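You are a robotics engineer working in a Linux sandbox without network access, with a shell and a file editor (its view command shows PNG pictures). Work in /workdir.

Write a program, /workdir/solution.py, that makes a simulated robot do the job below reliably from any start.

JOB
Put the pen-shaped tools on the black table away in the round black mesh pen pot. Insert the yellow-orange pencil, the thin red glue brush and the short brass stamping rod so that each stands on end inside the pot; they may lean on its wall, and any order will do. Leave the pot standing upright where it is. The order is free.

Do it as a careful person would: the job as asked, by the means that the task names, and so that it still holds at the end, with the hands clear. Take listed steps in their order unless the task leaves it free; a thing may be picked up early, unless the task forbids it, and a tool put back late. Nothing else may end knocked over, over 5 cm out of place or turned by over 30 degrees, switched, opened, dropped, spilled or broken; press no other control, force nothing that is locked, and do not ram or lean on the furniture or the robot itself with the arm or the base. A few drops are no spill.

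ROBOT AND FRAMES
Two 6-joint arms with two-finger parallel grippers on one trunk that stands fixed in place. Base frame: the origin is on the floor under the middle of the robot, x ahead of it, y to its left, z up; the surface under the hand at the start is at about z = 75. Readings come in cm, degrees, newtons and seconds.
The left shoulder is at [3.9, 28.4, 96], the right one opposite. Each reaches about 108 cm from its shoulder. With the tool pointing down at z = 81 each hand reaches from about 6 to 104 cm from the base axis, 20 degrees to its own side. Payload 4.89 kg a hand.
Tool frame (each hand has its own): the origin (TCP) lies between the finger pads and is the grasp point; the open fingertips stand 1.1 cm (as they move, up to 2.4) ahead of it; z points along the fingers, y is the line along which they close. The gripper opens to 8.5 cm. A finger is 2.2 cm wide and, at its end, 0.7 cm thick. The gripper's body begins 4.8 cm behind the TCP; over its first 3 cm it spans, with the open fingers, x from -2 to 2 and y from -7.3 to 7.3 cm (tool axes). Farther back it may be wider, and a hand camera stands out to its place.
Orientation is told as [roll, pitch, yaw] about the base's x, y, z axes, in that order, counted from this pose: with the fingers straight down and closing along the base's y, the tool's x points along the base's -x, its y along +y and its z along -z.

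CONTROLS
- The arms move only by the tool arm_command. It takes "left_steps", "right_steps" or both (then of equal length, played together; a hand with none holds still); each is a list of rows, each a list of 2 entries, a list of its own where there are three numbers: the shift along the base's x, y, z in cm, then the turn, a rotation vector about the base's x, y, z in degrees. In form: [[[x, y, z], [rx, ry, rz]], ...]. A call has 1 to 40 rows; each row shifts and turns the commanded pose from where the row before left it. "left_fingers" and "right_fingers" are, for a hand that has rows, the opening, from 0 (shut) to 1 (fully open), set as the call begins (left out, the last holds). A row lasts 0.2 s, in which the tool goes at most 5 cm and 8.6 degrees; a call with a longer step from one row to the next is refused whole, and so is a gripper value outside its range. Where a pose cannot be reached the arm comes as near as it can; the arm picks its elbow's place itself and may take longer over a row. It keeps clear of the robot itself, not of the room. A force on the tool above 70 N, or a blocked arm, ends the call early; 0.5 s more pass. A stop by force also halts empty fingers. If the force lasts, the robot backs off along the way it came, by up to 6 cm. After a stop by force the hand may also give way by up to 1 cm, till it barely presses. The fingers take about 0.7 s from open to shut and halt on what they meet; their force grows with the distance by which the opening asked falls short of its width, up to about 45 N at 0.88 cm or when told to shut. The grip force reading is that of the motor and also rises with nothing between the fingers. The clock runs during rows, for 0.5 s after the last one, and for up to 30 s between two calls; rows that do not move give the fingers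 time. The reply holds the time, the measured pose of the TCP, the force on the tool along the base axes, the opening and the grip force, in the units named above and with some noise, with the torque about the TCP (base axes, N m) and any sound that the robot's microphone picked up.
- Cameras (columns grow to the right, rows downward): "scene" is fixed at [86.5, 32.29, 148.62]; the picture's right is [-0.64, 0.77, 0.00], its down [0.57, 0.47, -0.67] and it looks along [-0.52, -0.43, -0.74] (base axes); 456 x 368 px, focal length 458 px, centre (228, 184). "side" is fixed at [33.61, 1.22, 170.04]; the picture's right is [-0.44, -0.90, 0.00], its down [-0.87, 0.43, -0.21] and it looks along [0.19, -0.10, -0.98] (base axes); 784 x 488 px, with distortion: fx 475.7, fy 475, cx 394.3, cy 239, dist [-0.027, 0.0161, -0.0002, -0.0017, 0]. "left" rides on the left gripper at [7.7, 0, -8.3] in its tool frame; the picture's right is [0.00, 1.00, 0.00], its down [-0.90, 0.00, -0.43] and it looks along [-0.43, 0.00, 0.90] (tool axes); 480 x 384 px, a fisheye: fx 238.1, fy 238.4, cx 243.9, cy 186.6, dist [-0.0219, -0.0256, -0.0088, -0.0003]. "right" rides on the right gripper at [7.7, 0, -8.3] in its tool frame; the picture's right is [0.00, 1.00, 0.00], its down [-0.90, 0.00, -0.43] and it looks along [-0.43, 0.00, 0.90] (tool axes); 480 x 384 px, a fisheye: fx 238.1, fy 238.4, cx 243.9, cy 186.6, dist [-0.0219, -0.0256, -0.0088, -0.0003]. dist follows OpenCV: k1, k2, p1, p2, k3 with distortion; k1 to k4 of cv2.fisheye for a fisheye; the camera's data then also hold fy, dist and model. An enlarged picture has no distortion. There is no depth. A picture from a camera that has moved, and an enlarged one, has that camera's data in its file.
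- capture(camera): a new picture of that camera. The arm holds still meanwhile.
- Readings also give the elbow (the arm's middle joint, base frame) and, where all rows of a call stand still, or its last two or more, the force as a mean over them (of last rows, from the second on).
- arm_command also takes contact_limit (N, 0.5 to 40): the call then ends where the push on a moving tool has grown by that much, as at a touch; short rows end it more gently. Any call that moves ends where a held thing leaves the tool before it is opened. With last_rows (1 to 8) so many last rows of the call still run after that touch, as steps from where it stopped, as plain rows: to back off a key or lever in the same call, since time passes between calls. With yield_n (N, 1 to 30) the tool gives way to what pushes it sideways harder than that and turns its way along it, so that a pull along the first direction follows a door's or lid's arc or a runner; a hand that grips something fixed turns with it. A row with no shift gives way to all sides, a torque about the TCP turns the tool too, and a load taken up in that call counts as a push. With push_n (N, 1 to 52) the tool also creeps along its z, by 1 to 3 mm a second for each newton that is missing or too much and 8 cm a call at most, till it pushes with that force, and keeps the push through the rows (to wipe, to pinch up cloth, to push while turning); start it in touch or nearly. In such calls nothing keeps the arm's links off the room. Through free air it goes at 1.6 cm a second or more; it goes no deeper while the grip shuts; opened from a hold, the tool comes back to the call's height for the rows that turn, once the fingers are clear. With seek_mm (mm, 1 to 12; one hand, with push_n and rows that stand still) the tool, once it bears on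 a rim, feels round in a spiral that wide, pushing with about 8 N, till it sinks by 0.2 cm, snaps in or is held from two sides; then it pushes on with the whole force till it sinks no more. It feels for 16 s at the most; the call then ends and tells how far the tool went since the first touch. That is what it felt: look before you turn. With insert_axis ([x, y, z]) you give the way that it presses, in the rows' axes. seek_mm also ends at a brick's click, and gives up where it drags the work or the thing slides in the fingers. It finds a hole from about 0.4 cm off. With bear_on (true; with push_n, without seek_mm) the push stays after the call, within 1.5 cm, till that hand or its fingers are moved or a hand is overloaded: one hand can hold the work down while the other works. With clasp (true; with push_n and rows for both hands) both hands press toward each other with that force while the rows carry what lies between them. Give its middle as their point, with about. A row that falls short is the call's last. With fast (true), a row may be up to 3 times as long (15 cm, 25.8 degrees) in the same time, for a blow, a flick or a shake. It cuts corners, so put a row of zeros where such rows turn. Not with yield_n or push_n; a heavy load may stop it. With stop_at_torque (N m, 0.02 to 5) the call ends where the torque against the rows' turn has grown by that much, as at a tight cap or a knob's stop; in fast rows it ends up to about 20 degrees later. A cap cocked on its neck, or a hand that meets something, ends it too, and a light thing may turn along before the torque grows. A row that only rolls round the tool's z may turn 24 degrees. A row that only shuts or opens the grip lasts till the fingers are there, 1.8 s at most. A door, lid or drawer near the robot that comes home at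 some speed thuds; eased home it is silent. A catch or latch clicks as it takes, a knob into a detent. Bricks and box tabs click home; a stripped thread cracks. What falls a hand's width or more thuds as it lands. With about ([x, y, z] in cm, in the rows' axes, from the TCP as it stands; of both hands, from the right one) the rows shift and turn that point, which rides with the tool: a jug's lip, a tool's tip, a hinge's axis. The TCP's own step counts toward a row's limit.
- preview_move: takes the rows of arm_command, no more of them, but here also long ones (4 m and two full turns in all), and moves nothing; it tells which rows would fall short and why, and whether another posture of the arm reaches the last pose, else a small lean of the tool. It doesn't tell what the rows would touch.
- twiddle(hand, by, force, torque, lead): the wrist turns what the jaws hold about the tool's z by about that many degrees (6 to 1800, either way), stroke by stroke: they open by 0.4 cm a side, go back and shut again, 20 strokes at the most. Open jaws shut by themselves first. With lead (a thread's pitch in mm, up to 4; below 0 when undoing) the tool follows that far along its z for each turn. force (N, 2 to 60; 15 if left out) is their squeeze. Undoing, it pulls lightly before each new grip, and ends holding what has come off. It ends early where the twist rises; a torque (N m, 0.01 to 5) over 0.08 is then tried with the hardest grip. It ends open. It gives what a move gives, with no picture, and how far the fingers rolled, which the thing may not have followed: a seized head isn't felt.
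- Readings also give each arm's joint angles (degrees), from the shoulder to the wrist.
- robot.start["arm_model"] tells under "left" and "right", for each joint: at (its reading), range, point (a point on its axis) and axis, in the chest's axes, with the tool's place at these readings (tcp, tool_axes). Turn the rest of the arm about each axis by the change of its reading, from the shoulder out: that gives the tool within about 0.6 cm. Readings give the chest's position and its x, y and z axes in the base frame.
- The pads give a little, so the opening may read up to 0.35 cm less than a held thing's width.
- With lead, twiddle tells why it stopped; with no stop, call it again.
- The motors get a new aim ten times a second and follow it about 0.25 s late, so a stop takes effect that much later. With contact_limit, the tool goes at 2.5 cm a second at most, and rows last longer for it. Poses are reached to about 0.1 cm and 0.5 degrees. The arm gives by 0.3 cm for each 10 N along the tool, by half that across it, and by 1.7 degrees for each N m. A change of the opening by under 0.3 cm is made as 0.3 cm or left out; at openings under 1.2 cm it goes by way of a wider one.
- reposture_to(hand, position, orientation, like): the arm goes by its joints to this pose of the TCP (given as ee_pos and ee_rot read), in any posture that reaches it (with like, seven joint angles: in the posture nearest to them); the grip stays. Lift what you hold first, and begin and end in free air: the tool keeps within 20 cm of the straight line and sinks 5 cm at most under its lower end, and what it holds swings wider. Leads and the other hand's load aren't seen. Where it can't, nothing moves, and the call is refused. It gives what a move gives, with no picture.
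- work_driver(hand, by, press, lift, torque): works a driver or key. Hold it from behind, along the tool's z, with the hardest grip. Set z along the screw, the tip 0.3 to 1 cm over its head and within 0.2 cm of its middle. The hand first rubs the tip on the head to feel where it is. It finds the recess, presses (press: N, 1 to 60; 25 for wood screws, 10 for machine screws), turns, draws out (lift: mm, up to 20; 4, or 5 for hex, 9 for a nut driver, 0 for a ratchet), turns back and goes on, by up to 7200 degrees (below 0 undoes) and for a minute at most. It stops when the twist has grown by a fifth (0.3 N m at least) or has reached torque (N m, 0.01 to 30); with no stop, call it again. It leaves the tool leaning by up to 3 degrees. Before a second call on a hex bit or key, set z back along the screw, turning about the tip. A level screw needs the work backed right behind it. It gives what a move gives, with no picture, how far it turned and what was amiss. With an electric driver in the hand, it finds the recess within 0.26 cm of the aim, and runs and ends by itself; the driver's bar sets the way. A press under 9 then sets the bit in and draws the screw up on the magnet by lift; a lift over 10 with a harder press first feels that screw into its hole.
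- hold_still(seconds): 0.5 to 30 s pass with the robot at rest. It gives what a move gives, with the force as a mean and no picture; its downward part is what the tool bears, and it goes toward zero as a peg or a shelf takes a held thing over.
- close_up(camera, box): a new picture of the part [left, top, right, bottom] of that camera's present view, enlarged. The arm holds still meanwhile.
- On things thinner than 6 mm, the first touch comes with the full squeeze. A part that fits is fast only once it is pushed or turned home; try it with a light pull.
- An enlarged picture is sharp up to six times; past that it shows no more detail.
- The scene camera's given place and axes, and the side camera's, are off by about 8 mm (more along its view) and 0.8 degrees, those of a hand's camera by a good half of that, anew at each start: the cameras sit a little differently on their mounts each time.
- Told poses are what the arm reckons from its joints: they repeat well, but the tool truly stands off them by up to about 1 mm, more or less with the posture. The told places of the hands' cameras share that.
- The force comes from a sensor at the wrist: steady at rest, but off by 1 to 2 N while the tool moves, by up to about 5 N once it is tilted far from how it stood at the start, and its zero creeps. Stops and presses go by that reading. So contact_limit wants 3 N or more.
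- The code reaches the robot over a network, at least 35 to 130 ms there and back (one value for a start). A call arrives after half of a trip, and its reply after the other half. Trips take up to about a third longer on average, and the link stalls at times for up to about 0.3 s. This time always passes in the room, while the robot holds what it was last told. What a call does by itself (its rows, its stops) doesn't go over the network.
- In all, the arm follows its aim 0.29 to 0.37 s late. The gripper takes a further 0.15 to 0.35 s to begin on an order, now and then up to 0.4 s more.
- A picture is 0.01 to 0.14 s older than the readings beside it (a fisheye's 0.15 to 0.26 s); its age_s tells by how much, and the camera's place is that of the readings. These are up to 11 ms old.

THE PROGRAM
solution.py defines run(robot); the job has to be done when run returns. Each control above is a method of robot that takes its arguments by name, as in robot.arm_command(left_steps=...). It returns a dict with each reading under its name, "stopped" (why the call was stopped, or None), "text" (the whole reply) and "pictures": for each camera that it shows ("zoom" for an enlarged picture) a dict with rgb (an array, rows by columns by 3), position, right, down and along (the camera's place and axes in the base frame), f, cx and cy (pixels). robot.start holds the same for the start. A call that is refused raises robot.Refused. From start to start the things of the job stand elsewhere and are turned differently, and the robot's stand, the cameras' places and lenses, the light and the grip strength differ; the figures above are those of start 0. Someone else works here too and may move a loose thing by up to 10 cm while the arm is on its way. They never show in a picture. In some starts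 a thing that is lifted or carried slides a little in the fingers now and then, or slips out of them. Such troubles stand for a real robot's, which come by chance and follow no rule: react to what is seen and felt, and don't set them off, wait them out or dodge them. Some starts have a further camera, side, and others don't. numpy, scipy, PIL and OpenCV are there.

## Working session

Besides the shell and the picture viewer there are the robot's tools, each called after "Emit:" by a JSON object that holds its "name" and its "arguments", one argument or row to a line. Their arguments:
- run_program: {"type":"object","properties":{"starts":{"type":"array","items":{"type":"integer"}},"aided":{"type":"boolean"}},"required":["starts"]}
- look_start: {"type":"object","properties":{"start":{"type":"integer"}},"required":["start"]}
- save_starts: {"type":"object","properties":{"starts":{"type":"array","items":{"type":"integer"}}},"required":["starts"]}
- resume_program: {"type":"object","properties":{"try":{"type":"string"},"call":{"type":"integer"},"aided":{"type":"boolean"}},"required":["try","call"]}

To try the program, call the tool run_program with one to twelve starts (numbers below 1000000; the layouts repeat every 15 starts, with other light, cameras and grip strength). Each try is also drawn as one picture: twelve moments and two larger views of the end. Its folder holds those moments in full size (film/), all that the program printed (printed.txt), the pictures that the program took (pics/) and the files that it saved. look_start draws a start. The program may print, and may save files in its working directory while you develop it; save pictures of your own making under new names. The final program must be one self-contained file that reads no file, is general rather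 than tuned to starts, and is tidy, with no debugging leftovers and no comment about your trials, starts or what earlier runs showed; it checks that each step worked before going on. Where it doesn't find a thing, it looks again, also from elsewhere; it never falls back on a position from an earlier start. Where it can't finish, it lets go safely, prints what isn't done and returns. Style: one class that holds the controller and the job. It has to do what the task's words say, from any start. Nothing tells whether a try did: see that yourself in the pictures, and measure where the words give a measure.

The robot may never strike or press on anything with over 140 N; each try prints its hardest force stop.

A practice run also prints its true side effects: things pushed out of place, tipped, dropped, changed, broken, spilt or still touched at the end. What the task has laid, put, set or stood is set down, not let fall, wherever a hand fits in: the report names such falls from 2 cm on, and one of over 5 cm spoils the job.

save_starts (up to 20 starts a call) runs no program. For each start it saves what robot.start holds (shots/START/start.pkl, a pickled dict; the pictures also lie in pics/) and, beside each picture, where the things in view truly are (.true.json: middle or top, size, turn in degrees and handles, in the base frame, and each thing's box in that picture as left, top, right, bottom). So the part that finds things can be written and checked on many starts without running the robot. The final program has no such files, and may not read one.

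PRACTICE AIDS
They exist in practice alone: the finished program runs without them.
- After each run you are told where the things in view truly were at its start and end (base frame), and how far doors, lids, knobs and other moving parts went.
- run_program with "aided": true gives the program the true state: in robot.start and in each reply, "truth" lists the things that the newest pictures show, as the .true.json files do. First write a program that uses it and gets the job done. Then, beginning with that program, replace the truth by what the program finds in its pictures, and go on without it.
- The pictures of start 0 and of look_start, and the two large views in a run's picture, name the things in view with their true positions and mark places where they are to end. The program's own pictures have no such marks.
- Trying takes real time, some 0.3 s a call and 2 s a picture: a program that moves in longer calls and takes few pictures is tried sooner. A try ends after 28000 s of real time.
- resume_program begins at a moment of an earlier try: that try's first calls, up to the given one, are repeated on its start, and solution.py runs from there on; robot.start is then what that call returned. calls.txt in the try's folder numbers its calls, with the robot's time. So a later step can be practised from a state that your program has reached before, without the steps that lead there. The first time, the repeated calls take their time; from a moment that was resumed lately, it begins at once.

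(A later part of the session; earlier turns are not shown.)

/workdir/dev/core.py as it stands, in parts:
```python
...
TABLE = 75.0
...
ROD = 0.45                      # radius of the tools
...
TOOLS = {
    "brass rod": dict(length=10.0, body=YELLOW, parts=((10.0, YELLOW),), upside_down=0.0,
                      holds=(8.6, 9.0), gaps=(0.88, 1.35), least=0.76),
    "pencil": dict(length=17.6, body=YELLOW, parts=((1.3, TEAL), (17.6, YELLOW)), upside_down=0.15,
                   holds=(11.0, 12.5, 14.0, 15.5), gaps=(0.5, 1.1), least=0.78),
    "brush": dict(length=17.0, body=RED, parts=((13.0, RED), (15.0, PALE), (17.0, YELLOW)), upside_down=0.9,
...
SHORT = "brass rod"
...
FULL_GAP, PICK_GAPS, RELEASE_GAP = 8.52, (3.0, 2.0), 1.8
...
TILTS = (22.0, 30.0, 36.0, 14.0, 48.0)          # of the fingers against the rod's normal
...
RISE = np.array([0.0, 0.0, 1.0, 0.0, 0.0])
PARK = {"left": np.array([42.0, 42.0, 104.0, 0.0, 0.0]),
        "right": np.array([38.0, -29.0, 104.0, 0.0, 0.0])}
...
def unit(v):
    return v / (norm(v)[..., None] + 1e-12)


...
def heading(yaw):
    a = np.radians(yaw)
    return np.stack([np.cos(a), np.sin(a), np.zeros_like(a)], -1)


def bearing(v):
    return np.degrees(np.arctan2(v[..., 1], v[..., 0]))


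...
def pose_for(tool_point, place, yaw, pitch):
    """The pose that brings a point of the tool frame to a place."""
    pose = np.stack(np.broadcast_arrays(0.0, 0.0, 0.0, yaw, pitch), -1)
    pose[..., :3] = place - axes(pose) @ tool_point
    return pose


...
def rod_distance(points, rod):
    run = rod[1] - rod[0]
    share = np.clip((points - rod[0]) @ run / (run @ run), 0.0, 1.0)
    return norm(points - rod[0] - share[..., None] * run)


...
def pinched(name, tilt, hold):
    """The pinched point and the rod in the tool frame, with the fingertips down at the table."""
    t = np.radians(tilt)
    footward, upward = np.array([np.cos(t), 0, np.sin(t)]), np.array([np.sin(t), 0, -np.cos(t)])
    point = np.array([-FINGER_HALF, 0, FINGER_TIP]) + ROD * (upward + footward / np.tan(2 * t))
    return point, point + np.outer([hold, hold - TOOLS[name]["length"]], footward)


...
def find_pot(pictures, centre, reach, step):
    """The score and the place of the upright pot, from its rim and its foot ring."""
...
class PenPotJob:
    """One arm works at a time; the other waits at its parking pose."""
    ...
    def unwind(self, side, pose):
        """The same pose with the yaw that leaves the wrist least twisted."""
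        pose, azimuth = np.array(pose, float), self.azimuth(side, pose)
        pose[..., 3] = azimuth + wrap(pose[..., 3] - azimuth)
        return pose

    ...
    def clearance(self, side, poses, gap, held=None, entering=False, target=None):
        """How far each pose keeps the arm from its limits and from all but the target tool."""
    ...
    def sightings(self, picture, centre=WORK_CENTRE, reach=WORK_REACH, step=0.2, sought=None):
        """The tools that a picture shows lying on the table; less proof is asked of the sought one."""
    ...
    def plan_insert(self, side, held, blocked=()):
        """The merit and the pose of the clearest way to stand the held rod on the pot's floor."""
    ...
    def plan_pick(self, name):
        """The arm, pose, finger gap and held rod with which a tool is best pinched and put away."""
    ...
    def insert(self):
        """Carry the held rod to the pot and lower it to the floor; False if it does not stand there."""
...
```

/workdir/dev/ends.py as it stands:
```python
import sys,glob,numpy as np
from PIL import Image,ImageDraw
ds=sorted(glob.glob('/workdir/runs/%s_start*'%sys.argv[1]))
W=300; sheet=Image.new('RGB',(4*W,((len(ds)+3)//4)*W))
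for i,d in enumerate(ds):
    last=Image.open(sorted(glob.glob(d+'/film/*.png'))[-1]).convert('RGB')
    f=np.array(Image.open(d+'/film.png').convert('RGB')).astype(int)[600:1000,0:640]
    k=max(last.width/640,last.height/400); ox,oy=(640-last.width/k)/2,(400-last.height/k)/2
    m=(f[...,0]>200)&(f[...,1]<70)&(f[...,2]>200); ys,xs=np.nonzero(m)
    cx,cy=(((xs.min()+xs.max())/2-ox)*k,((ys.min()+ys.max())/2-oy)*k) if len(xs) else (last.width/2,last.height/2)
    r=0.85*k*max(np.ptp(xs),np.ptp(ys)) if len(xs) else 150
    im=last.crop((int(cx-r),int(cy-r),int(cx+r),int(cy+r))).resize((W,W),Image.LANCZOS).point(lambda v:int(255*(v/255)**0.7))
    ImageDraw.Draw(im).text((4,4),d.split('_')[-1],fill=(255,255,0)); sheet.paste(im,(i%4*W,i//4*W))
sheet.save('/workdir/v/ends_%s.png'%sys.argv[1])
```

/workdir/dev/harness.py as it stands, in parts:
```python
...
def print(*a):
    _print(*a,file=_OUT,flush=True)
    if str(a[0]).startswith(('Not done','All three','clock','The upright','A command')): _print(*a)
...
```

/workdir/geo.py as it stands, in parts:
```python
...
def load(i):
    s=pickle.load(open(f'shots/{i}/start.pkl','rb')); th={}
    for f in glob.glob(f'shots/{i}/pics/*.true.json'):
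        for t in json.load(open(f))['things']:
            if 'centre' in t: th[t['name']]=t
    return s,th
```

View /workdir/v/ends_018.png

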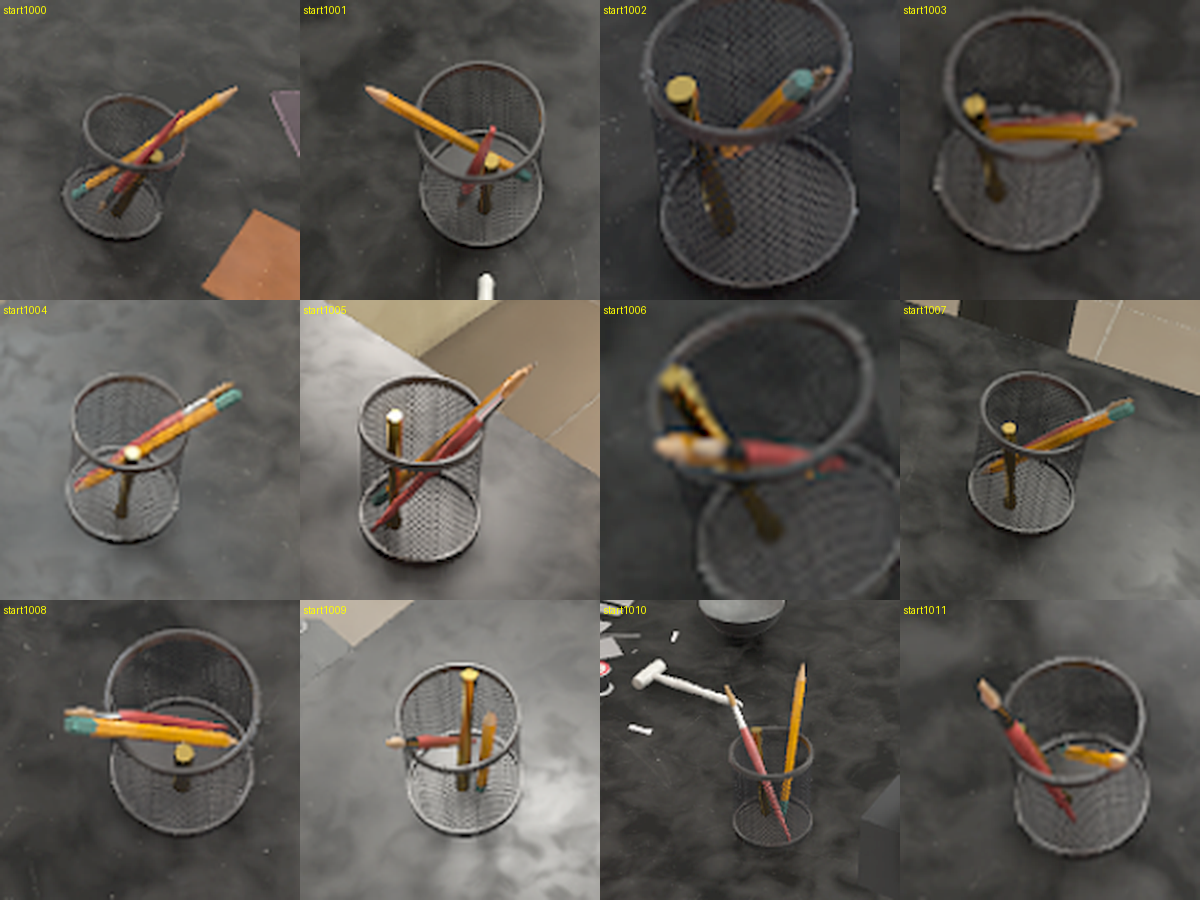

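Emit:
{"name": "run_program", "arguments": {
  "starts": [2007,2008,2009,2010,2011,2012,2013,2014,2015,2016,2017,2018],
  "aided": false
}}

```text
start 2007: the program ran to its end; ended at 208 s after 105 calls; force stops 0; side effects: none; picture: runs/019_start2007/film.png
truly, at the start (base frame, cm): brass flower stamp middle [66.4, 29.1, 75.5], turned 103.0 degrees; pen pot top [79.2, 15.9, 75.4], turned 49.0 degrees; glue brush middle [58.3, -25.3, 75.5], turned -46.0 degrees; pencil middle [66.2, -7.8, 75.4], turned 81.0 degrees; pen pot middle [79.2, 15.9, 79.9], turned 49.0 degrees; metal bowl middle [92.0, -26.8, 77.1], turned -90.0 degrees; clear ruler middle [90.0, 31.2, 75.2], turned 151.0 degrees; lining cloth middle [90.2, 44.4, 75.6], its own corners [[74.0, 62.6, 75.0], [71.1, 47.0, 75.0], [97.2, 26.2, 75.1], [106.8, 46.5, 75.6]], 100% lying open; mallet middle [88.1, -9.6, 75.7], turned -177.0 degrees; double-sided tape roll middle [84.1, 55.6, 75.8], turned -90.0 degrees; leather card holder middle [90.6, 21.7, 75.1], turned -69.0 degrees; tape backing scrap middle [98.6, -19.9, 75.0], its own corners [[97.7, -18.8, 75.0], [98.8, -21.1, 75.0], [99.3, -20.8, 75.0], [98.3, -18.7, 75.0]], 100% lying open
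truly, at the end (base frame, cm): brass flower stamp middle [81.6, 15.2, 80.4], turned 162.0 degrees; pen pot top [79.4, 15.9, 75.4], turned 50.0 degrees; glue brush middle [79.8, 17.4, 82.5], turned 54.0 degrees; pencil middle [80.7, 16.9, 82.6], turned 56.0 degrees
The pencil slipped out of the fingers; looking for it.
The brush slipped out of the fingers; looking for it.
All three tools stand in the pot.

start 2008: the program ran to its end; ended at 177 s after 85 calls; force stops 0; side effects: none; picture: runs/019_start2008/film.png
truly, at the start (base frame, cm): brass flower stamp middle [70.5, 19.1, 75.5], turned -109.0 degrees; pen pot top [65.3, -2.4, 75.4], turned -151.0 degrees; glue brush middle [48.4, 3.6, 75.5], turned 58.0 degrees; pencil middle [88.0, -35.4, 75.4], turned -26.0 degrees; pen pot middle [65.3, -2.4, 79.9], turned -151.0 degrees; leather card holder middle [90.6, 26.7, 75.1], turned -69.0 degrees; clear ruler middle [90.0, 36.2, 75.2], turned 151.0 degrees; tape backing scrap middle [88.8, 4.9, 75.0], its own corners [[87.2, 5.0, 75.0], [87.3, 4.2, 75.0], [90.2, 4.7, 75.0], [90.0, 5.4, 75.0]], 100% lying open; metal bowl middle [92.0, -21.8, 77.1], turned -90.0 degrees
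truly, at the end (base frame, cm): brass flower stamp middle [67.1, -3.7, 80.4], turned -37.0 degrees; pen pot top [65.3, -2.4, 75.4], turned -151.0 degrees; glue brush middle [63.9, 0.0, 83.7], turned 106.0 degrees; pencil middle [67.1, 0.1, 84.1], turned -129.0 degrees
All three tools stand in the pot.

start 2009: the program ran to its end; ended at 177 s after 81 calls; force stops 0; side effects: none; picture: runs/019_start2009/film.png
truly, at the start (base frame, cm): brass flower stamp middle [87.1, 14.7, 75.5], turned 97.0 degrees; pen pot top [68.2, 4.8, 75.4], turned 39.0 degrees; glue brush middle [76.0, -5.0, 75.5], turned -11.0 degrees; pencil middle [76.6, -22.2, 75.4], turned 37.0 degrees; pen pot middle [68.2, 4.8, 79.9], turned 39.0 degrees; metal bowl middle [97.0, -21.8, 77.1], turned -90.0 degrees
truly, at the end (base frame, cm): brass flower stamp middle [70.1, 3.6, 80.4], turned 150.0 degrees; pen pot top [68.2, 4.8, 75.4], turned 39.0 degrees; glue brush middle [68.6, 6.2, 82.5], turned 61.0 degrees; pencil middle [69.5, 5.7, 82.6], turned 50.0 degrees
All three tools stand in the pot.

start 2010: the program ran to its end; ended at 160 s after 73 calls; force stops 0; side effects: none; picture: runs/019_start2010/film.png
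truly, at the start (base frame, cm): brass flower stamp middle [54.2, 17.1, 75.5], turned -21.0 degrees; pen pot top [59.2, 7.2, 75.4], turned 10.0 degrees; glue brush middle [53.1, -29.9, 75.5], turned -40.0 degrees; pencil middle [62.7, -8.6, 75.4], turned -109.0 degrees; pen pot middle [59.2, 7.2, 79.9], turned 10.0 degrees
truly, at the end (base frame, cm): brass flower stamp middle [61.0, 8.6, 80.4], turned -136.0 degrees; pen pot top [59.2, 7.2, 75.4], turned 10.0 degrees; glue brush middle [58.2, 8.2, 82.5], turned 113.0 degrees; pencil middle [59.0, 9.0, 82.8], turned -73.0 degrees
All three tools stand in the pot.

start 2011: the program ran to its end; ended at 170 s after 74 calls; force stops 0; side effects: none; picture: runs/019_start2011/film.png
truly, at the start (base frame, cm): brass flower stamp middle [55.8, 14.2, 75.5], turned -3.0 degrees; pen pot top [75.7, -20.2, 75.4], turned 151.0 degrees; glue brush middle [51.5, -35.7, 75.5], turned 134.0 degrees; pencil middle [84.9, -25.7, 75.4], turned 88.0 degrees; pen pot middle [75.7, -20.2, 79.9], turned 151.0 degrees; metal bowl middle [97.0, -26.8, 77.1], turned -90.0 degrees
truly, at the end (base frame, cm): brass flower stamp middle [77.2, -21.8, 80.4], turned -42.0 degrees; pen pot top [75.7, -20.2, 75.4], turned 151.0 degrees; glue brush middle [76.9, -19.4, 82.5], turned 26.0 degrees; pencil middle [74.4, -18.5, 83.0], turned -92.0 degrees
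All three tools stand in the pot.

start 2012: the program ran to its end; ended at 162 s after 74 calls; force stops 0; side effects: none; picture: runs/019_start2012/film.png
truly, at the start (base frame, cm): brass flower stamp middle [64.5, 26.6, 75.5], turned 10.0 degrees; pen pot top [59.9, 17.0, 75.4], turned -163.0 degrees; glue brush middle [57.3, -37.7, 75.5], turned -141.0 degrees; pencil middle [50.3, -4.2, 75.4], turned 81.0 degrees; pen pot middle [59.9, 17.0, 79.9], turned -163.0 degrees; metal bowl middle [92.0, -26.8, 77.1], turned -90.0 degrees; mallet middle [88.1, -9.6, 75.7], turned -177.0 degrees
truly, at the end (base frame, cm): brass flower stamp middle [61.9, 16.1, 80.4], turned -25.0 degrees; pen pot top [59.9, 17.0, 75.4], turned -163.0 degrees; glue brush middle [59.9, 18.4, 82.4], turned -105.0 degrees; pencil middle [60.9, 18.3, 82.6], turned 75.0 degrees; pen pot middle [59.9, 17.0, 79.9], turned -163.0 degrees
All three tools stand in the pot.

start 2013: the program ran to its end; ended at 216 s after 100 calls; force stops 0; side effects: none; picture: runs/019_start2013/film.png
truly, at the start (base frame, cm): brass flower stamp middle [75.3, 6.0, 75.5], turned 156.0 degrees; pen pot top [78.7, -7.9, 75.4], turned 136.0 degrees; glue brush middle [65.9, -15.8, 75.5], turned 118.0 degrees; pencil middle [84.9, -28.9, 75.4], turned -58.0 degrees
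truly, at the end (base frame, cm): brass flower stamp middle [80.7, -7.2, 80.4], turned 26.0 degrees; pen pot top [78.7, -7.9, 75.4], turned 136.0 degrees; glue brush middle [81.8, -7.8, 83.8], turned -141.0 degrees; pencil middle [78.6, -6.1, 82.8], turned -95.0 degrees
The brush slipped out of the fingers; looking for it.
The brush slipped out of the fingers; looking for it.
All three tools stand in the pot.

start 2014: the program ran to its end; ended at 206 s after 100 calls; force stops 0; side effects: none; picture: runs/019_start2014/film.png
truly, at the start (base frame, cm): brass flower stamp middle [58.0, 20.9, 75.5], turned -173.0 degrees; pen pot top [57.4, -5.4, 75.4], turned 49.0 degrees; glue brush middle [47.1, -5.1, 75.5], turned -89.0 degrees; pencil middle [70.5, -0.6, 75.4], turned 56.0 degrees; pen pot middle [57.4, -5.4, 79.9], turned 49.0 degrees; metal bowl middle [92.0, -21.8, 77.1], turned -90.0 degrees; mallet middle [88.1, -4.6, 75.7], turned -177.0 degrees
truly, at the end (base frame, cm): brass flower stamp middle [59.3, -4.3, 80.4], turned -160.0 degrees; pen pot top [57.4, -5.3, 75.4], turned 49.0 degrees; glue brush middle [56.6, -6.5, 82.5], turned -117.0 degrees; pencil middle [59.1, -7.9, 84.1], turned -56.0 degrees; pen pot middle [57.4, -5.3, 79.9], turned 49.0 degrees
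The brass rod slipped out of the fingers; looking for it.
The brass rod leans too far; standing it up again.
The brush slipped out of the fingers; looking for it.
All three tools stand in the pot.

start 2015: the program ran to its end; ended at 201 s after 99 calls; force stops 0; side effects: none; picture: runs/019_start2015/film.png
truly, at the start (base frame, cm): brass flower stamp middle [72.7, 34.5, 75.5], turned -132.0 degrees; pen pot top [75.8, 6.5, 75.4], turned 174.0 degrees; glue brush middle [84.2, -31.1, 75.5], turned -7.0 degrees; pencil middle [80.3, -8.2, 75.4], turned 26.0 degrees; pen pot middle [75.8, 6.5, 79.9], turned 174.0 degrees
truly, at the end (base frame, cm): brass flower stamp middle [75.3, 6.2, 80.2], turned -101.0 degrees; pen pot top [74.0, 7.3, 75.4], turned 171.0 degrees; glue brush middle [75.6, 7.4, 82.5], turned -22.0 degrees; pencil middle [73.8, 5.1, 83.2], turned 106.0 degrees
The brass rod slipped out of the fingers; looking for it.
The brass rod slipped out of the fingers; looking for it.
The brass rod slipped out of the fingers; looking for it.
All three tools stand in the pot.

start 2016: the program ran to its end; ended at 171 s after 79 calls; force stops 0; side effects: none; picture: runs/019_start2016/film.png
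truly, at the start (base frame, cm): brass flower stamp middle [75.4, 23.4, 75.5], turned 39.0 degrees; pen pot top [68.0, -3.6, 75.4], turned 73.0 degrees; glue brush middle [53.7, -11.3, 75.5], turned 122.0 degrees; pencil middle [70.3, -27.1, 75.4], turned -157.0 degrees; pen pot middle [68.0, -3.6, 79.9], turned 73.0 degrees; metal bowl middle [92.0, -21.8, 77.1], turned -90.0 degrees; leather card holder middle [90.6, 26.7, 75.1], turned -69.0 degrees; clear ruler middle [90.0, 36.2, 75.2], turned 151.0 degrees
truly, at the end (base frame, cm): brass flower stamp middle [69.8, -5.0, 80.4], turned -38.0 degrees; pen pot top [68.0, -3.6, 75.4], turned 73.0 degrees; glue brush middle [69.9, -3.7, 82.7], turned -45.0 degrees; pencil middle [68.6, -1.9, 82.8], turned -122.0 degrees
All three tools stand in the pot.

start 2017: the program ran to its end; ended at 183 s after 86 calls; force stops 0; side effects: none; picture: runs/019_start2017/film.png
truly, at the start (base frame, cm): brass flower stamp middle [68.3, 26.2, 75.5], turned -54.0 degrees; pen pot top [86.9, 6.9, 75.4], turned -100.0 degrees; glue brush middle [68.4, -43.0, 75.5], turned -152.0 degrees; pencil middle [58.1, -19.9, 75.4], turned -160.0 degrees; pen pot middle [86.9, 6.9, 79.9], turned -100.0 degrees
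truly, at the end (base frame, cm): brass flower stamp middle [88.8, 5.8, 80.4], turned -24.0 degrees; pen pot top [86.9, 6.9, 75.4], turned -100.0 degrees; glue brush middle [88.5, 9.1, 83.3], turned -163.0 degrees; pencil middle [88.5, 7.7, 82.8], turned -139.0 degrees
The brass rod slipped out of the fingers; looking for it.
All three tools stand in the pot.

start 2018: the program ran to its end; ended at 166 s after 74 calls; force stops 0; side effects: none; picture: runs/019_start2018/film.png
truly, at the start (base frame, cm): brass flower stamp middle [51.2, 21.7, 75.5], turned -109.0 degrees; pen pot top [70.2, -1.7, 75.4], turned -134.0 degrees; glue brush middle [69.4, -43.8, 75.5], turned -102.0 degrees; pencil middle [74.2, -29.2, 75.4], turned 179.0 degrees; pen pot middle [70.2, -1.7, 79.9], turned -134.0 degrees
truly, at the end (base frame, cm): brass flower stamp middle [72.1, -3.2, 80.4], turned -33.0 degrees; pen pot top [70.2, -1.7, 75.4], turned -134.0 degrees; glue brush middle [71.8, -4.0, 83.5], turned 148.0 degrees; pencil middle [72.3, 0.5, 84.1], turned -140.0 degrees
All three tools stand in the pot.
```

```bash
cd /workdir && python3 dev/ends.py 019; ls runs/019_start2015/film; cat runs/019_start2015/calls.txt | sed -n 15,62p | awk '{printf "%s:%s:%s ", $1,$2,substr($4,1,3)}'; ls runs/019_start2015/pics | grep png | tr '\n' ' '
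```

```text
00_0s.png
01_19s.png
02_38s.png
03_58s.png
04_69s.png
05_90s.png
06_97s.png
07_115s.png
08_132s.png
09_160s.png
10_176s.png
11_201s.png
15:25.6:arm 16:28.9:arm 17:29.0:cap 18:32.9:arm 19:33.0:cap 20:34.9:arm 21:36.9:arm 22:38.4:arm 23:38.5:cap 24:40.6:arm 25:41.9:arm 26:44.5:arm 27:44.6:cap 28:48.1:arm 29:48.1:cap 30:52.0:arm 31:52.1:cap 32:54.0:arm 33:56.1:arm 34:57.6:arm 35:57.7:cap 36:63.0:arm 37:64.5:arm 38:67.0:arm 39:67.1:cap 40:68.8:arm 41:69.1:cap 42:73.9:arm 43:78.8:arm 44:78.9:cap 45:83.5:arm 46:83.6:cap 47:86.2:arm 48:88.2:arm 49:89.9:arm 50:90.0:cap 51:96.7:arm 52:96.8:cap 53:98.0:arm 54:99.5:arm 55:102.4:arm 56:102.5:cap 57:104.2:arm 58:104.3:cap 59:109.0:arm 60:114.7:arm 61:114.8:cap 62:118.8:arm 000_left.png 000_right.png 000_scene.png 000_side.png 003_scene.png 004_side.png 007_left.png 011_right.png 014_right.png 016_right.png 020_left.png 023_left.png 028_scene.png 033_left.png 035_left.png 038_left.png 043_scene.png 048_left.png 051_left.png 055_right.png 058_right.png 063_scene.png 066_scene.png 071_right.png 073_right.png 077_left.png 080_left.png 085_scene.png 088_scene.png 097_left.png 099_left.png 103_right.png 105_right.png 110_scene.png 112_scene.png 120_right.png 123_right.png 
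```

View /workdir/runs/019_start2015/film.png

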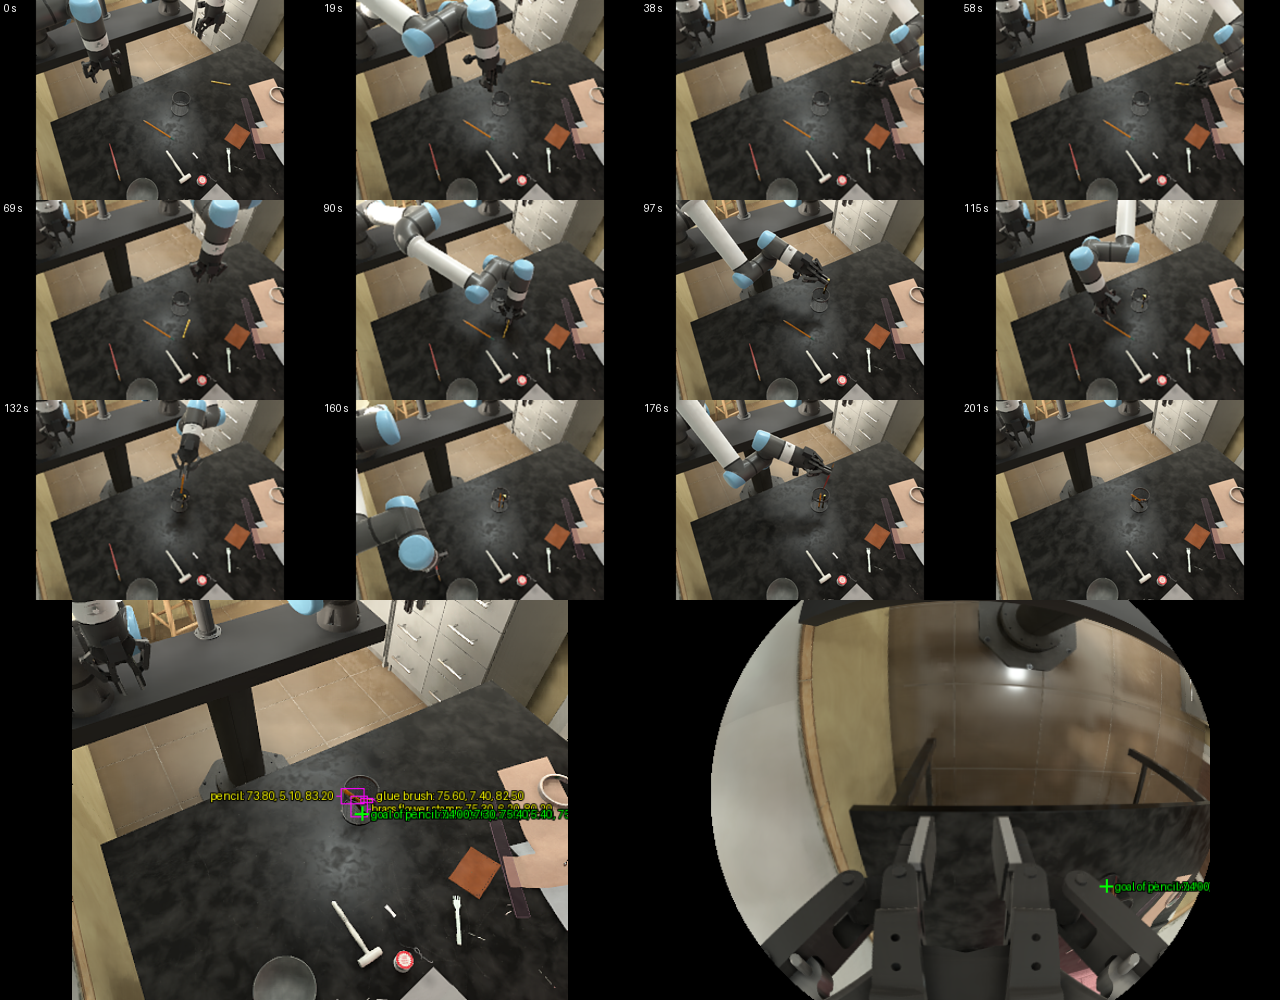

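```bash
cd /workdir && python3 - <<'E'
import json,glob,numpy as np,sys
from PIL import Image
sys.path.insert(0,'dev'); sys.dont_write_bytecode=True
import core
for f in sorted(glob.glob('runs/019_start2015/pics/*_scene.png')):
    p={k:(np.array(v) if isinstance(v,list) else v) for k,v in json.load(open(f[:-4]+'.json')).items()}
    p['rgb']=np.array(Image.open(f).convert('RGB'))
    s,pl=core.find_pot([p],np.array([75.,7.]),10.,0.1); print(f[-13:],round(s,2),pl.round(1))
for f in sorted(glob.glob('runs/019_start2015/film/*.png')):
    p['rgb']=np.array(Image.open(f).convert('RGB').resize(p['rgb'].shape[1::-1]))
    s,pl=core.find_pot([p],np.array([75.,7.]),10.,0.1); print(f[-11:],round(s,2),pl.round(1))
E
```

```text
000_scene.png 0.91 [74.8  5.8]
003_scene.png 0.88 [74.8  5.8]
028_scene.png 0.89 [74.8  5.8]
043_scene.png 0.89 [74.8  5.8]
063_scene.png 0.63 [72.7  6.4]
066_scene.png 0.87 [72.8  6.7]
085_scene.png 0.89 [72.8  6.6]
088_scene.png 0.78 [72.8  6.6]
110_scene.png 0.83 [72.8  6.6]
112_scene.png 0.8 [72.8  6.6]
m/00_0s.png 0.53 [73.6  3.7]
/01_19s.png 0.22 [73.5  3.6]
/02_38s.png 0.23 [73.4  3.6]
/03_58s.png 0.22 [73.4  3.6]
/04_69s.png 0.21 [73.5  3.6]
/05_90s.png 0.42 [69.8 13.9]
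/06_97s.png 0.53 [71.7  4.5]
07_115s.png 0.25 [71.6  4.5]
08_132s.png 0.25 [71.6  4.5]
09_160s.png 0.23 [71.6  4.6]
10_176s.png 0.48 [71.7  4.5]
11_201s.png 0.45 [71.8  4.6]
```

View /workdir/v/ends_019.png

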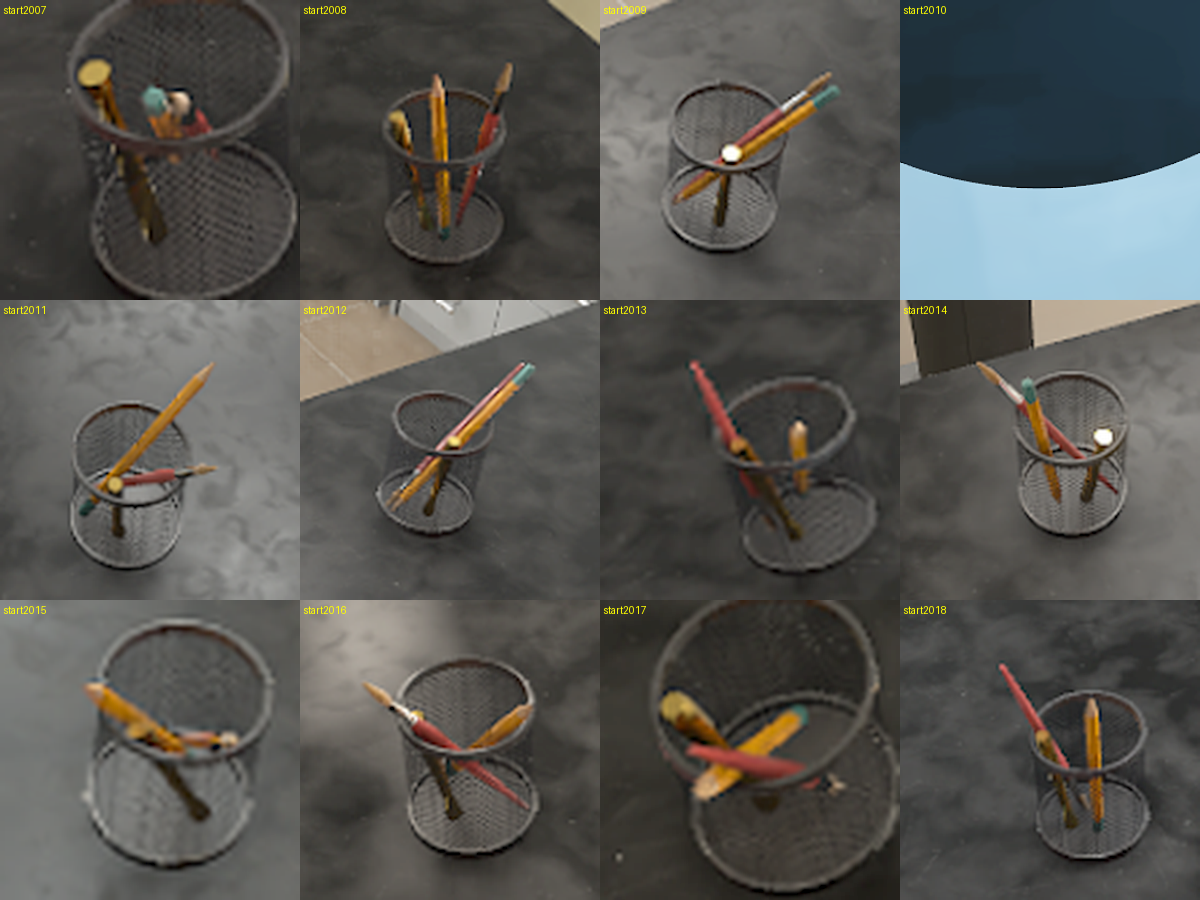

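```bash
cd /workdir && python3 - <<'E'
import glob
from PIL import Image
d='runs/019_start2015/'
ims=[Image.open(d+'pics/055_right.png'),Image.open(d+'pics/058_right.png'),Image.open(d+'pics/063_scene.png').crop((190,120,350,280)).resize((384,384),Image.LANCZOS)]
h=sorted(glob.glob('runs/019_start2010/pics/*_right.png')+glob.glob('runs/019_start2010/pics/*_left.png'))[-1]
ims.append(Image.open(h))
s=Image.new('RGB',(960,768))
for i,im in enumerate(ims): s.paste(im.convert('RGB').point(lambda v:int(255*(v/255)**0.7)),(i%2*480,i//2*384))
s.save('v/a.png')
E
cat runs/019_start2015/pics/055_right.json; echo; cat runs/019_start2015/pics/058_right.json
```

```text
{"position": [87.57, 1.79, 96.42], "right": [-0.7674, -0.6411, -0.0005], "down": [-0.628, 0.7515, 0.2022], "along": [-0.1293, 0.1555, -0.9794], "f": 238.1, "cx": 243.9, "cy": 186.6, "fy": 238.4, "dist": [-0.0219, -0.0256, -0.0088, -0.0003], "model": "fisheye", "age_s": 0.185}
{"position": [87.37, 2.39, 89.7], "right": [-0.7678, -0.6407, -0.0027], "down": [-0.6287, 0.7528, 0.1948], "along": [-0.1228, 0.1513, -0.9809], "f": 238.1, "cx": 243.9, "cy": 186.6, "fy": 238.4, "dist": [-0.0219, -0.0256, -0.0088, -0.0003], "model": "fisheye", "age_s": 0.182}
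```

View /workdir/v/a.png

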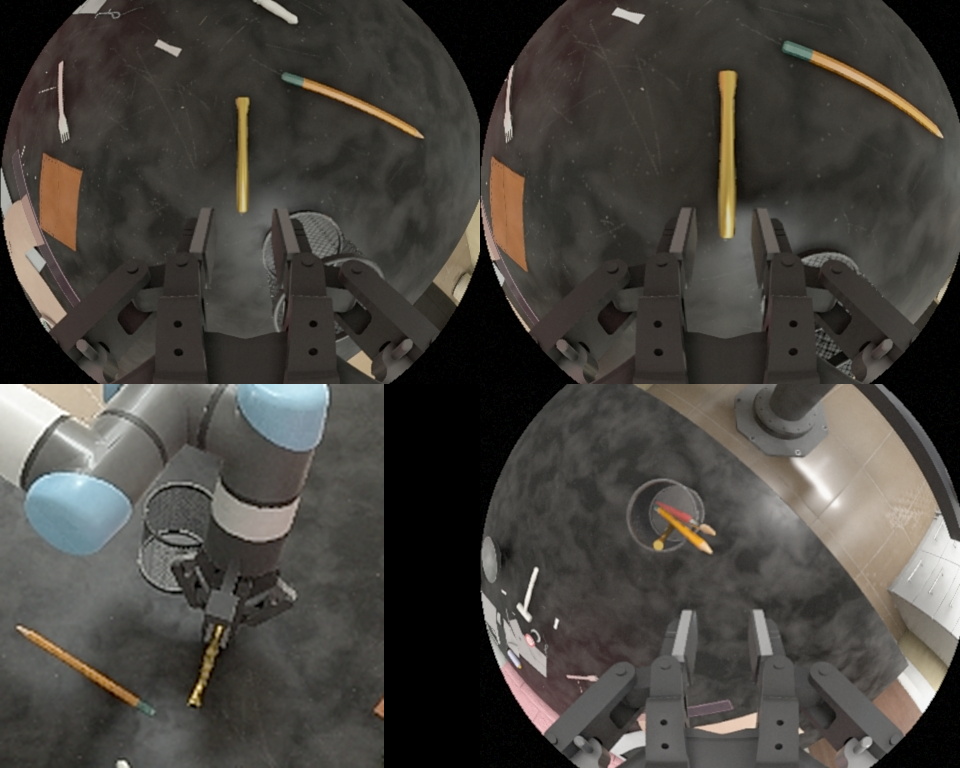

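```bash
cd /workdir && cat > dev/t_near.py <<'E'
import json,glob,numpy as np,sys,pickle,types
from PIL import Image
sys.path.insert(0,'dev'); sys.dont_write_bytecode=True
from core import *
def load(f):
    p={k:(np.array(v) if isinstance(v,list) else v) for k,v in json.load(open(f[:-4]+'.json')).items()}
    p['rgb']=np.array(Image.open(f).convert('RGB')); return p
st=pickle.load(open('shots/5/start.pkl','rb'))
j=PenPotJob(types.SimpleNamespace(start=st)); j.pot=np.array([75.8,6.5]); j.front,j.right=57.,-50.
for f in ('048_left','051_left','055_right','058_right'):
    p=load('runs/019_start2015/pics/%s.png'%f); s=j.sightings(p,j.pot,26.,0.1,'brass rod'); print(f,{k:v[:,:2].round(1).tolist() for k,v in s.items()},find_pot([p],j.pot,8.,0.1))
j.loose=s
for side,way,tilt,hold,gap in product(PARK,(1,-1),TILTS,(8.6,9.0),PICK_GAPS):
    foot,top=j.loose[SHORT][::way]; run=unit(top-foot); point,held=pinched(SHORT,tilt,hold)
    pose=j.unwind(side,pose_for(point,foot+hold*run,bearing(run),-tilt))
    c=j.clearance(side,np.linspace(pose,pose+9*RISE,4),gap,entering=True,target=SHORT).min()
    if hold==8.6: print(side,way,tilt,gap,pose.round(1),round(c,2),round(j.plan_insert(side,held)[0],2))
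print(j.plan_pick(SHORT))
E
python3 dev/t_near.py
```

```text
048_left {'pencil': [[88.0, -4.9], [72.1, -12.4]], 'brass rod': [[83.8, 6.5], [90.3, -1.2]]} (np.float64(0.7054181026288018), array([75.67458598,  6.64126999]))
051_left {'pencil': [[87.8, -5.2], [71.9, -12.7]], 'brass rod': [[83.2, 6.6], [89.6, -1.1]]} (np.float64(0.7444627891852857), array([75.37501098,  6.17051609]))
055_right {'pencil': [[88.4, -5.0], [72.4, -12.4]], 'brass rod': [[83.5, 6.9], [89.9, -0.8]]} (np.float64(0.45187469567672356), array([76.15213828,  6.02030108]))
058_right {'pencil': [[88.7, -4.8], [72.8, -12.3]], 'brass rod': [[83.5, 6.8], [89.9, -0.9]]} (np.float64(0.1715812080625133), array([83.42642566,  0.74957331]))
left 1 22.0 3.0 [ 89.2  -0.1  77.6 -50.4 -22. ] -11.76 0.02
left 1 22.0 2.0 [ 89.2  -0.1  77.6 -50.4 -22. ] -11.76 0.02
left 1 30.0 3.0 [ 89.3  -0.2  77.6 -50.4 -30. ] -15.18 0.6
left 1 30.0 2.0 [ 89.3  -0.2  77.6 -50.4 -30. ] -15.18 0.6
left 1 36.0 3.0 [ 89.4  -0.3  77.6 -50.4 -36. ] -17.71 0.93
left 1 36.0 2.0 [ 89.4  -0.3  77.6 -50.4 -36. ] -17.71 0.93
left 1 14.0 3.0 [ 89.2  -0.1  77.6 -50.4 -14. ] -8.44 -2.05
left 1 14.0 2.0 [ 89.2  -0.1  77.6 -50.4 -14. ] -8.44 -2.05
left 1 48.0 3.0 [ 89.6  -0.6  77.4 -50.4 -48. ] -22.57 0.96
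left 1 48.0 2.0 [ 89.6  -0.6  77.4 -50.4 -48. ] -22.57 0.96
left -1 22.0 3.0 [ 84.2   6.   77.6 129.6 -22. ] -2.2 0.02
left -1 22.0 2.0 [ 84.2   6.   77.6 129.6 -22. ] -2.2 0.02
left -1 30.0 3.0 [ 84.1   6.1  77.6 129.6 -30. ] -2.84 0.6
left -1 30.0 2.0 [ 84.1   6.1  77.6 129.6 -30. ] -2.84 0.6
left -1 36.0 3.0 [ 84.    6.3  77.6 129.6 -36. ] -2.96 0.93
left -1 36.0 2.0 [ 84.    6.3  77.6 129.6 -36. ] -2.96 0.93
left -1 14.0 3.0 [ 84.2   6.   77.6 129.6 -14. ] -1.44 -2.05
left -1 14.0 2.0 [ 84.2   6.   77.6 129.6 -14. ] -1.44 -2.05
left -1 48.0 3.0 [ 83.8   6.5  77.4 129.6 -48. ] -2.99 0.96
left -1 48.0 2.0 [ 83.8   6.5  77.4 129.6 -48. ] -2.99 0.96
right 1 22.0 3.0 [ 89.2  -0.1  77.6 -50.4 -22. ] -5.11 0.02
right 1 22.0 2.0 [ 89.2  -0.1  77.6 -50.4 -22. ] -5.11 0.02
right 1 30.0 3.0 [ 89.3  -0.2  77.6 -50.4 -30. ] -6.23 0.6
right 1 30.0 2.0 [ 89.3  -0.2  77.6 -50.4 -30. ] -6.23 0.6
right 1 36.0 3.0 [ 89.4  -0.3  77.6 -50.4 -36. ] -7.15 0.93
right 1 36.0 2.0 [ 89.4  -0.3  77.6 -50.4 -36. ] -7.15 0.93
right 1 14.0 3.0 [ 89.2  -0.1  77.6 -50.4 -14. ] -4.11 -2.05
right 1 14.0 2.0 [ 89.2  -0.1  77.6 -50.4 -14. ] -4.11 -2.05
right 1 48.0 3.0 [ 89.6  -0.6  77.4 -50.4 -48. ] -9.19 0.96
right 1 48.0 2.0 [ 89.6  -0.6  77.4 -50.4 -48. ] -9.19 0.96
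right -1 22.0 3.0 [ 84.2   6.   77.6 129.6 -22. ] -2.2 0.02
right -1 22.0 2.0 [ 84.2   6.   77.6 129.6 -22. ] -2.2 0.02
right -1 30.0 3.0 [ 84.1   6.1  77.6 129.6 -30. ] -2.84 0.6
right -1 30.0 2.0 [ 84.1   6.1  77.6 129.6 -30. ] -2.84 0.6
right -1 36.0 3.0 [ 84.    6.3  77.6 129.6 -36. ] -2.96 0.93
right -1 36.0 2.0 [ 84.    6.3  77.6 129.6 -36. ] -2.96 0.93
right -1 14.0 3.0 [ 84.2   6.   77.6 129.6 -14. ] -1.44 -2.05
right -1 14.0 2.0 [ 84.2   6.   77.6 129.6 -14. ] -1.44 -2.05
right -1 48.0 3.0 [ 83.8   6.5  77.4 129.6 -48. ] -2.99 0.96
right -1 48.0 2.0 [ 83.8   6.5  77.4 129.6 -48. ] -2.99 0.96
('right', array([ 84.17090426,   6.01941537,  77.57541791, 129.64036705,
       -14.        ]), 3.0, array([[ 8.17459548,  0.        ,  4.22864024],
       [-1.52836178,  0.        ,  1.80942128]]))
```

```bash
cd /workdir && cp solution.py dev/final_v1.py && cat > dev/t_cramp.py <<'E'
import numpy as np,sys,pickle,types,time
sys.path.insert(0,'dev'); sys.dont_write_bytecode=True
from core import *
POTS=[(59.2,7.2),(75.7,-20.2),(59.9,17),(78.7,-7.9),(57.4,-5.4),(75.8,6.5),(68,-3.6),(86.9,6.9),(70.2,-1.7),(58.2,-11.2),(83.6,19.8),(85.1,-15.8),(79.2,15.9),(65.3,-2.4),(68.2,4.8)]
st=pickle.load(open('shots/5/start.pkl','rb')); j=PenPotJob(types.SimpleNamespace(start=st)); j.front,j.right=45.,-50.
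g=np.random.default_rng(0); R=[]
for i in range(450):
    name=list(TOOLS)[i%3]; L=TOOLS[name]['length']; j.pot=np.array(POTS[g.integers(15)])
    while True:
        m=np.r_[j.pot,TABLE+ROD]+g.uniform(4,18)*heading(g.uniform(0,360)); rod=m+np.outer([-L/2,L/2],heading(g.uniform(0,360)))
        d=rod_distance(np.r_[j.pot,TABLE+ROD],rod)-4.45
        if d>0 and m[0]>47: break
    j.loose={name:rod}; t=time.time(); side,pose,gap,held=j.plan_pick(name)[:4]; t=time.time()-t
    c=j.clearance(side,np.linspace(pose,pose+9*RISE,4),gap,entering=True,target=name).min(); ins=j.plan_insert(side,held)[0]
    b=np.nan
    if c<0.2:
        b=-99
        for side,way,tilt,hold,gap in product(PARK,(1,-1),TILTS,np.linspace(1.2,L-1.2,5),PICK_GAPS):
            foot,top=rod[::way]; run=unit(top-foot); point,held=pinched(name,tilt,hold)
            pose=j.unwind(side,pose_for(point,foot+hold*run,bearing(run),-tilt))
            b=max(b,j.clearance(side,np.linspace(pose,pose+9*RISE,4),gap,target=name).min())
    R.append((i%3,d,c,b,ins,t))
R=np.array(R); print('time',R[:,5].mean())
for k,n in enumerate(TOOLS):
    for lo,hi in ((0,2),(2,5),(5,14)):
        r=R[(R[:,0]==k)&(R[:,1]>=lo)&(R[:,1]<hi)]; bad=r[r[:,2]<0]
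        print(n,lo,hi,'n',len(r),'neg',len(bad),'<-1',(r[:,2]<-1).sum(),'ins<-1',(r[:,4]<-1).sum(),'| any hold: neg',(bad[:,3]<0).sum(),'<-1',(bad[:,3]<-1).sum(),'worst',bad[:,2].min().round(1) if len(bad) else '',bad[:,3].min().round(1) if len(bad) else '')
E
python3 dev/t_cramp.py
```

```text
time 0.3091886493894789
brass rod 0 2 n 23 neg 4 <-1 2 ins<-1 0 | any hold: neg 2 <-1 1 worst -1.6 -1.8
brass rod 2 5 n 36 neg 4 <-1 2 ins<-1 4 | any hold: neg 1 <-1 1 worst -2.6 -3.1
brass rod 5 14 n 91 neg 1 <-1 1 ins<-1 3 | any hold: neg 1 <-1 1 worst -5.4 -5.0
pencil 0 2 n 43 neg 0 <-1 0 ins<-1 0 | any hold: neg 0 <-1 0 worst  
pencil 2 5 n 45 neg 0 <-1 0 ins<-1 0 | any hold: neg 0 <-1 0 worst  
pencil 5 14 n 62 neg 1 <-1 0 ins<-1 0 | any hold: neg 0 <-1 0 worst -0.4 1.9
brush 0 2 n 28 neg 1 <-1 0 ins<-1 0 | any hold: neg 0 <-1 0 worst -0.5 2.6
brush 2 5 n 58 neg 1 <-1 0 ins<-1 0 | any hold: neg 0 <-1 0 worst -0.9 0.8
brush 5 14 n 64 neg 1 <-1 1 ins<-1 0 | any hold: neg 0 <-1 0 worst -2.9 1.6
```

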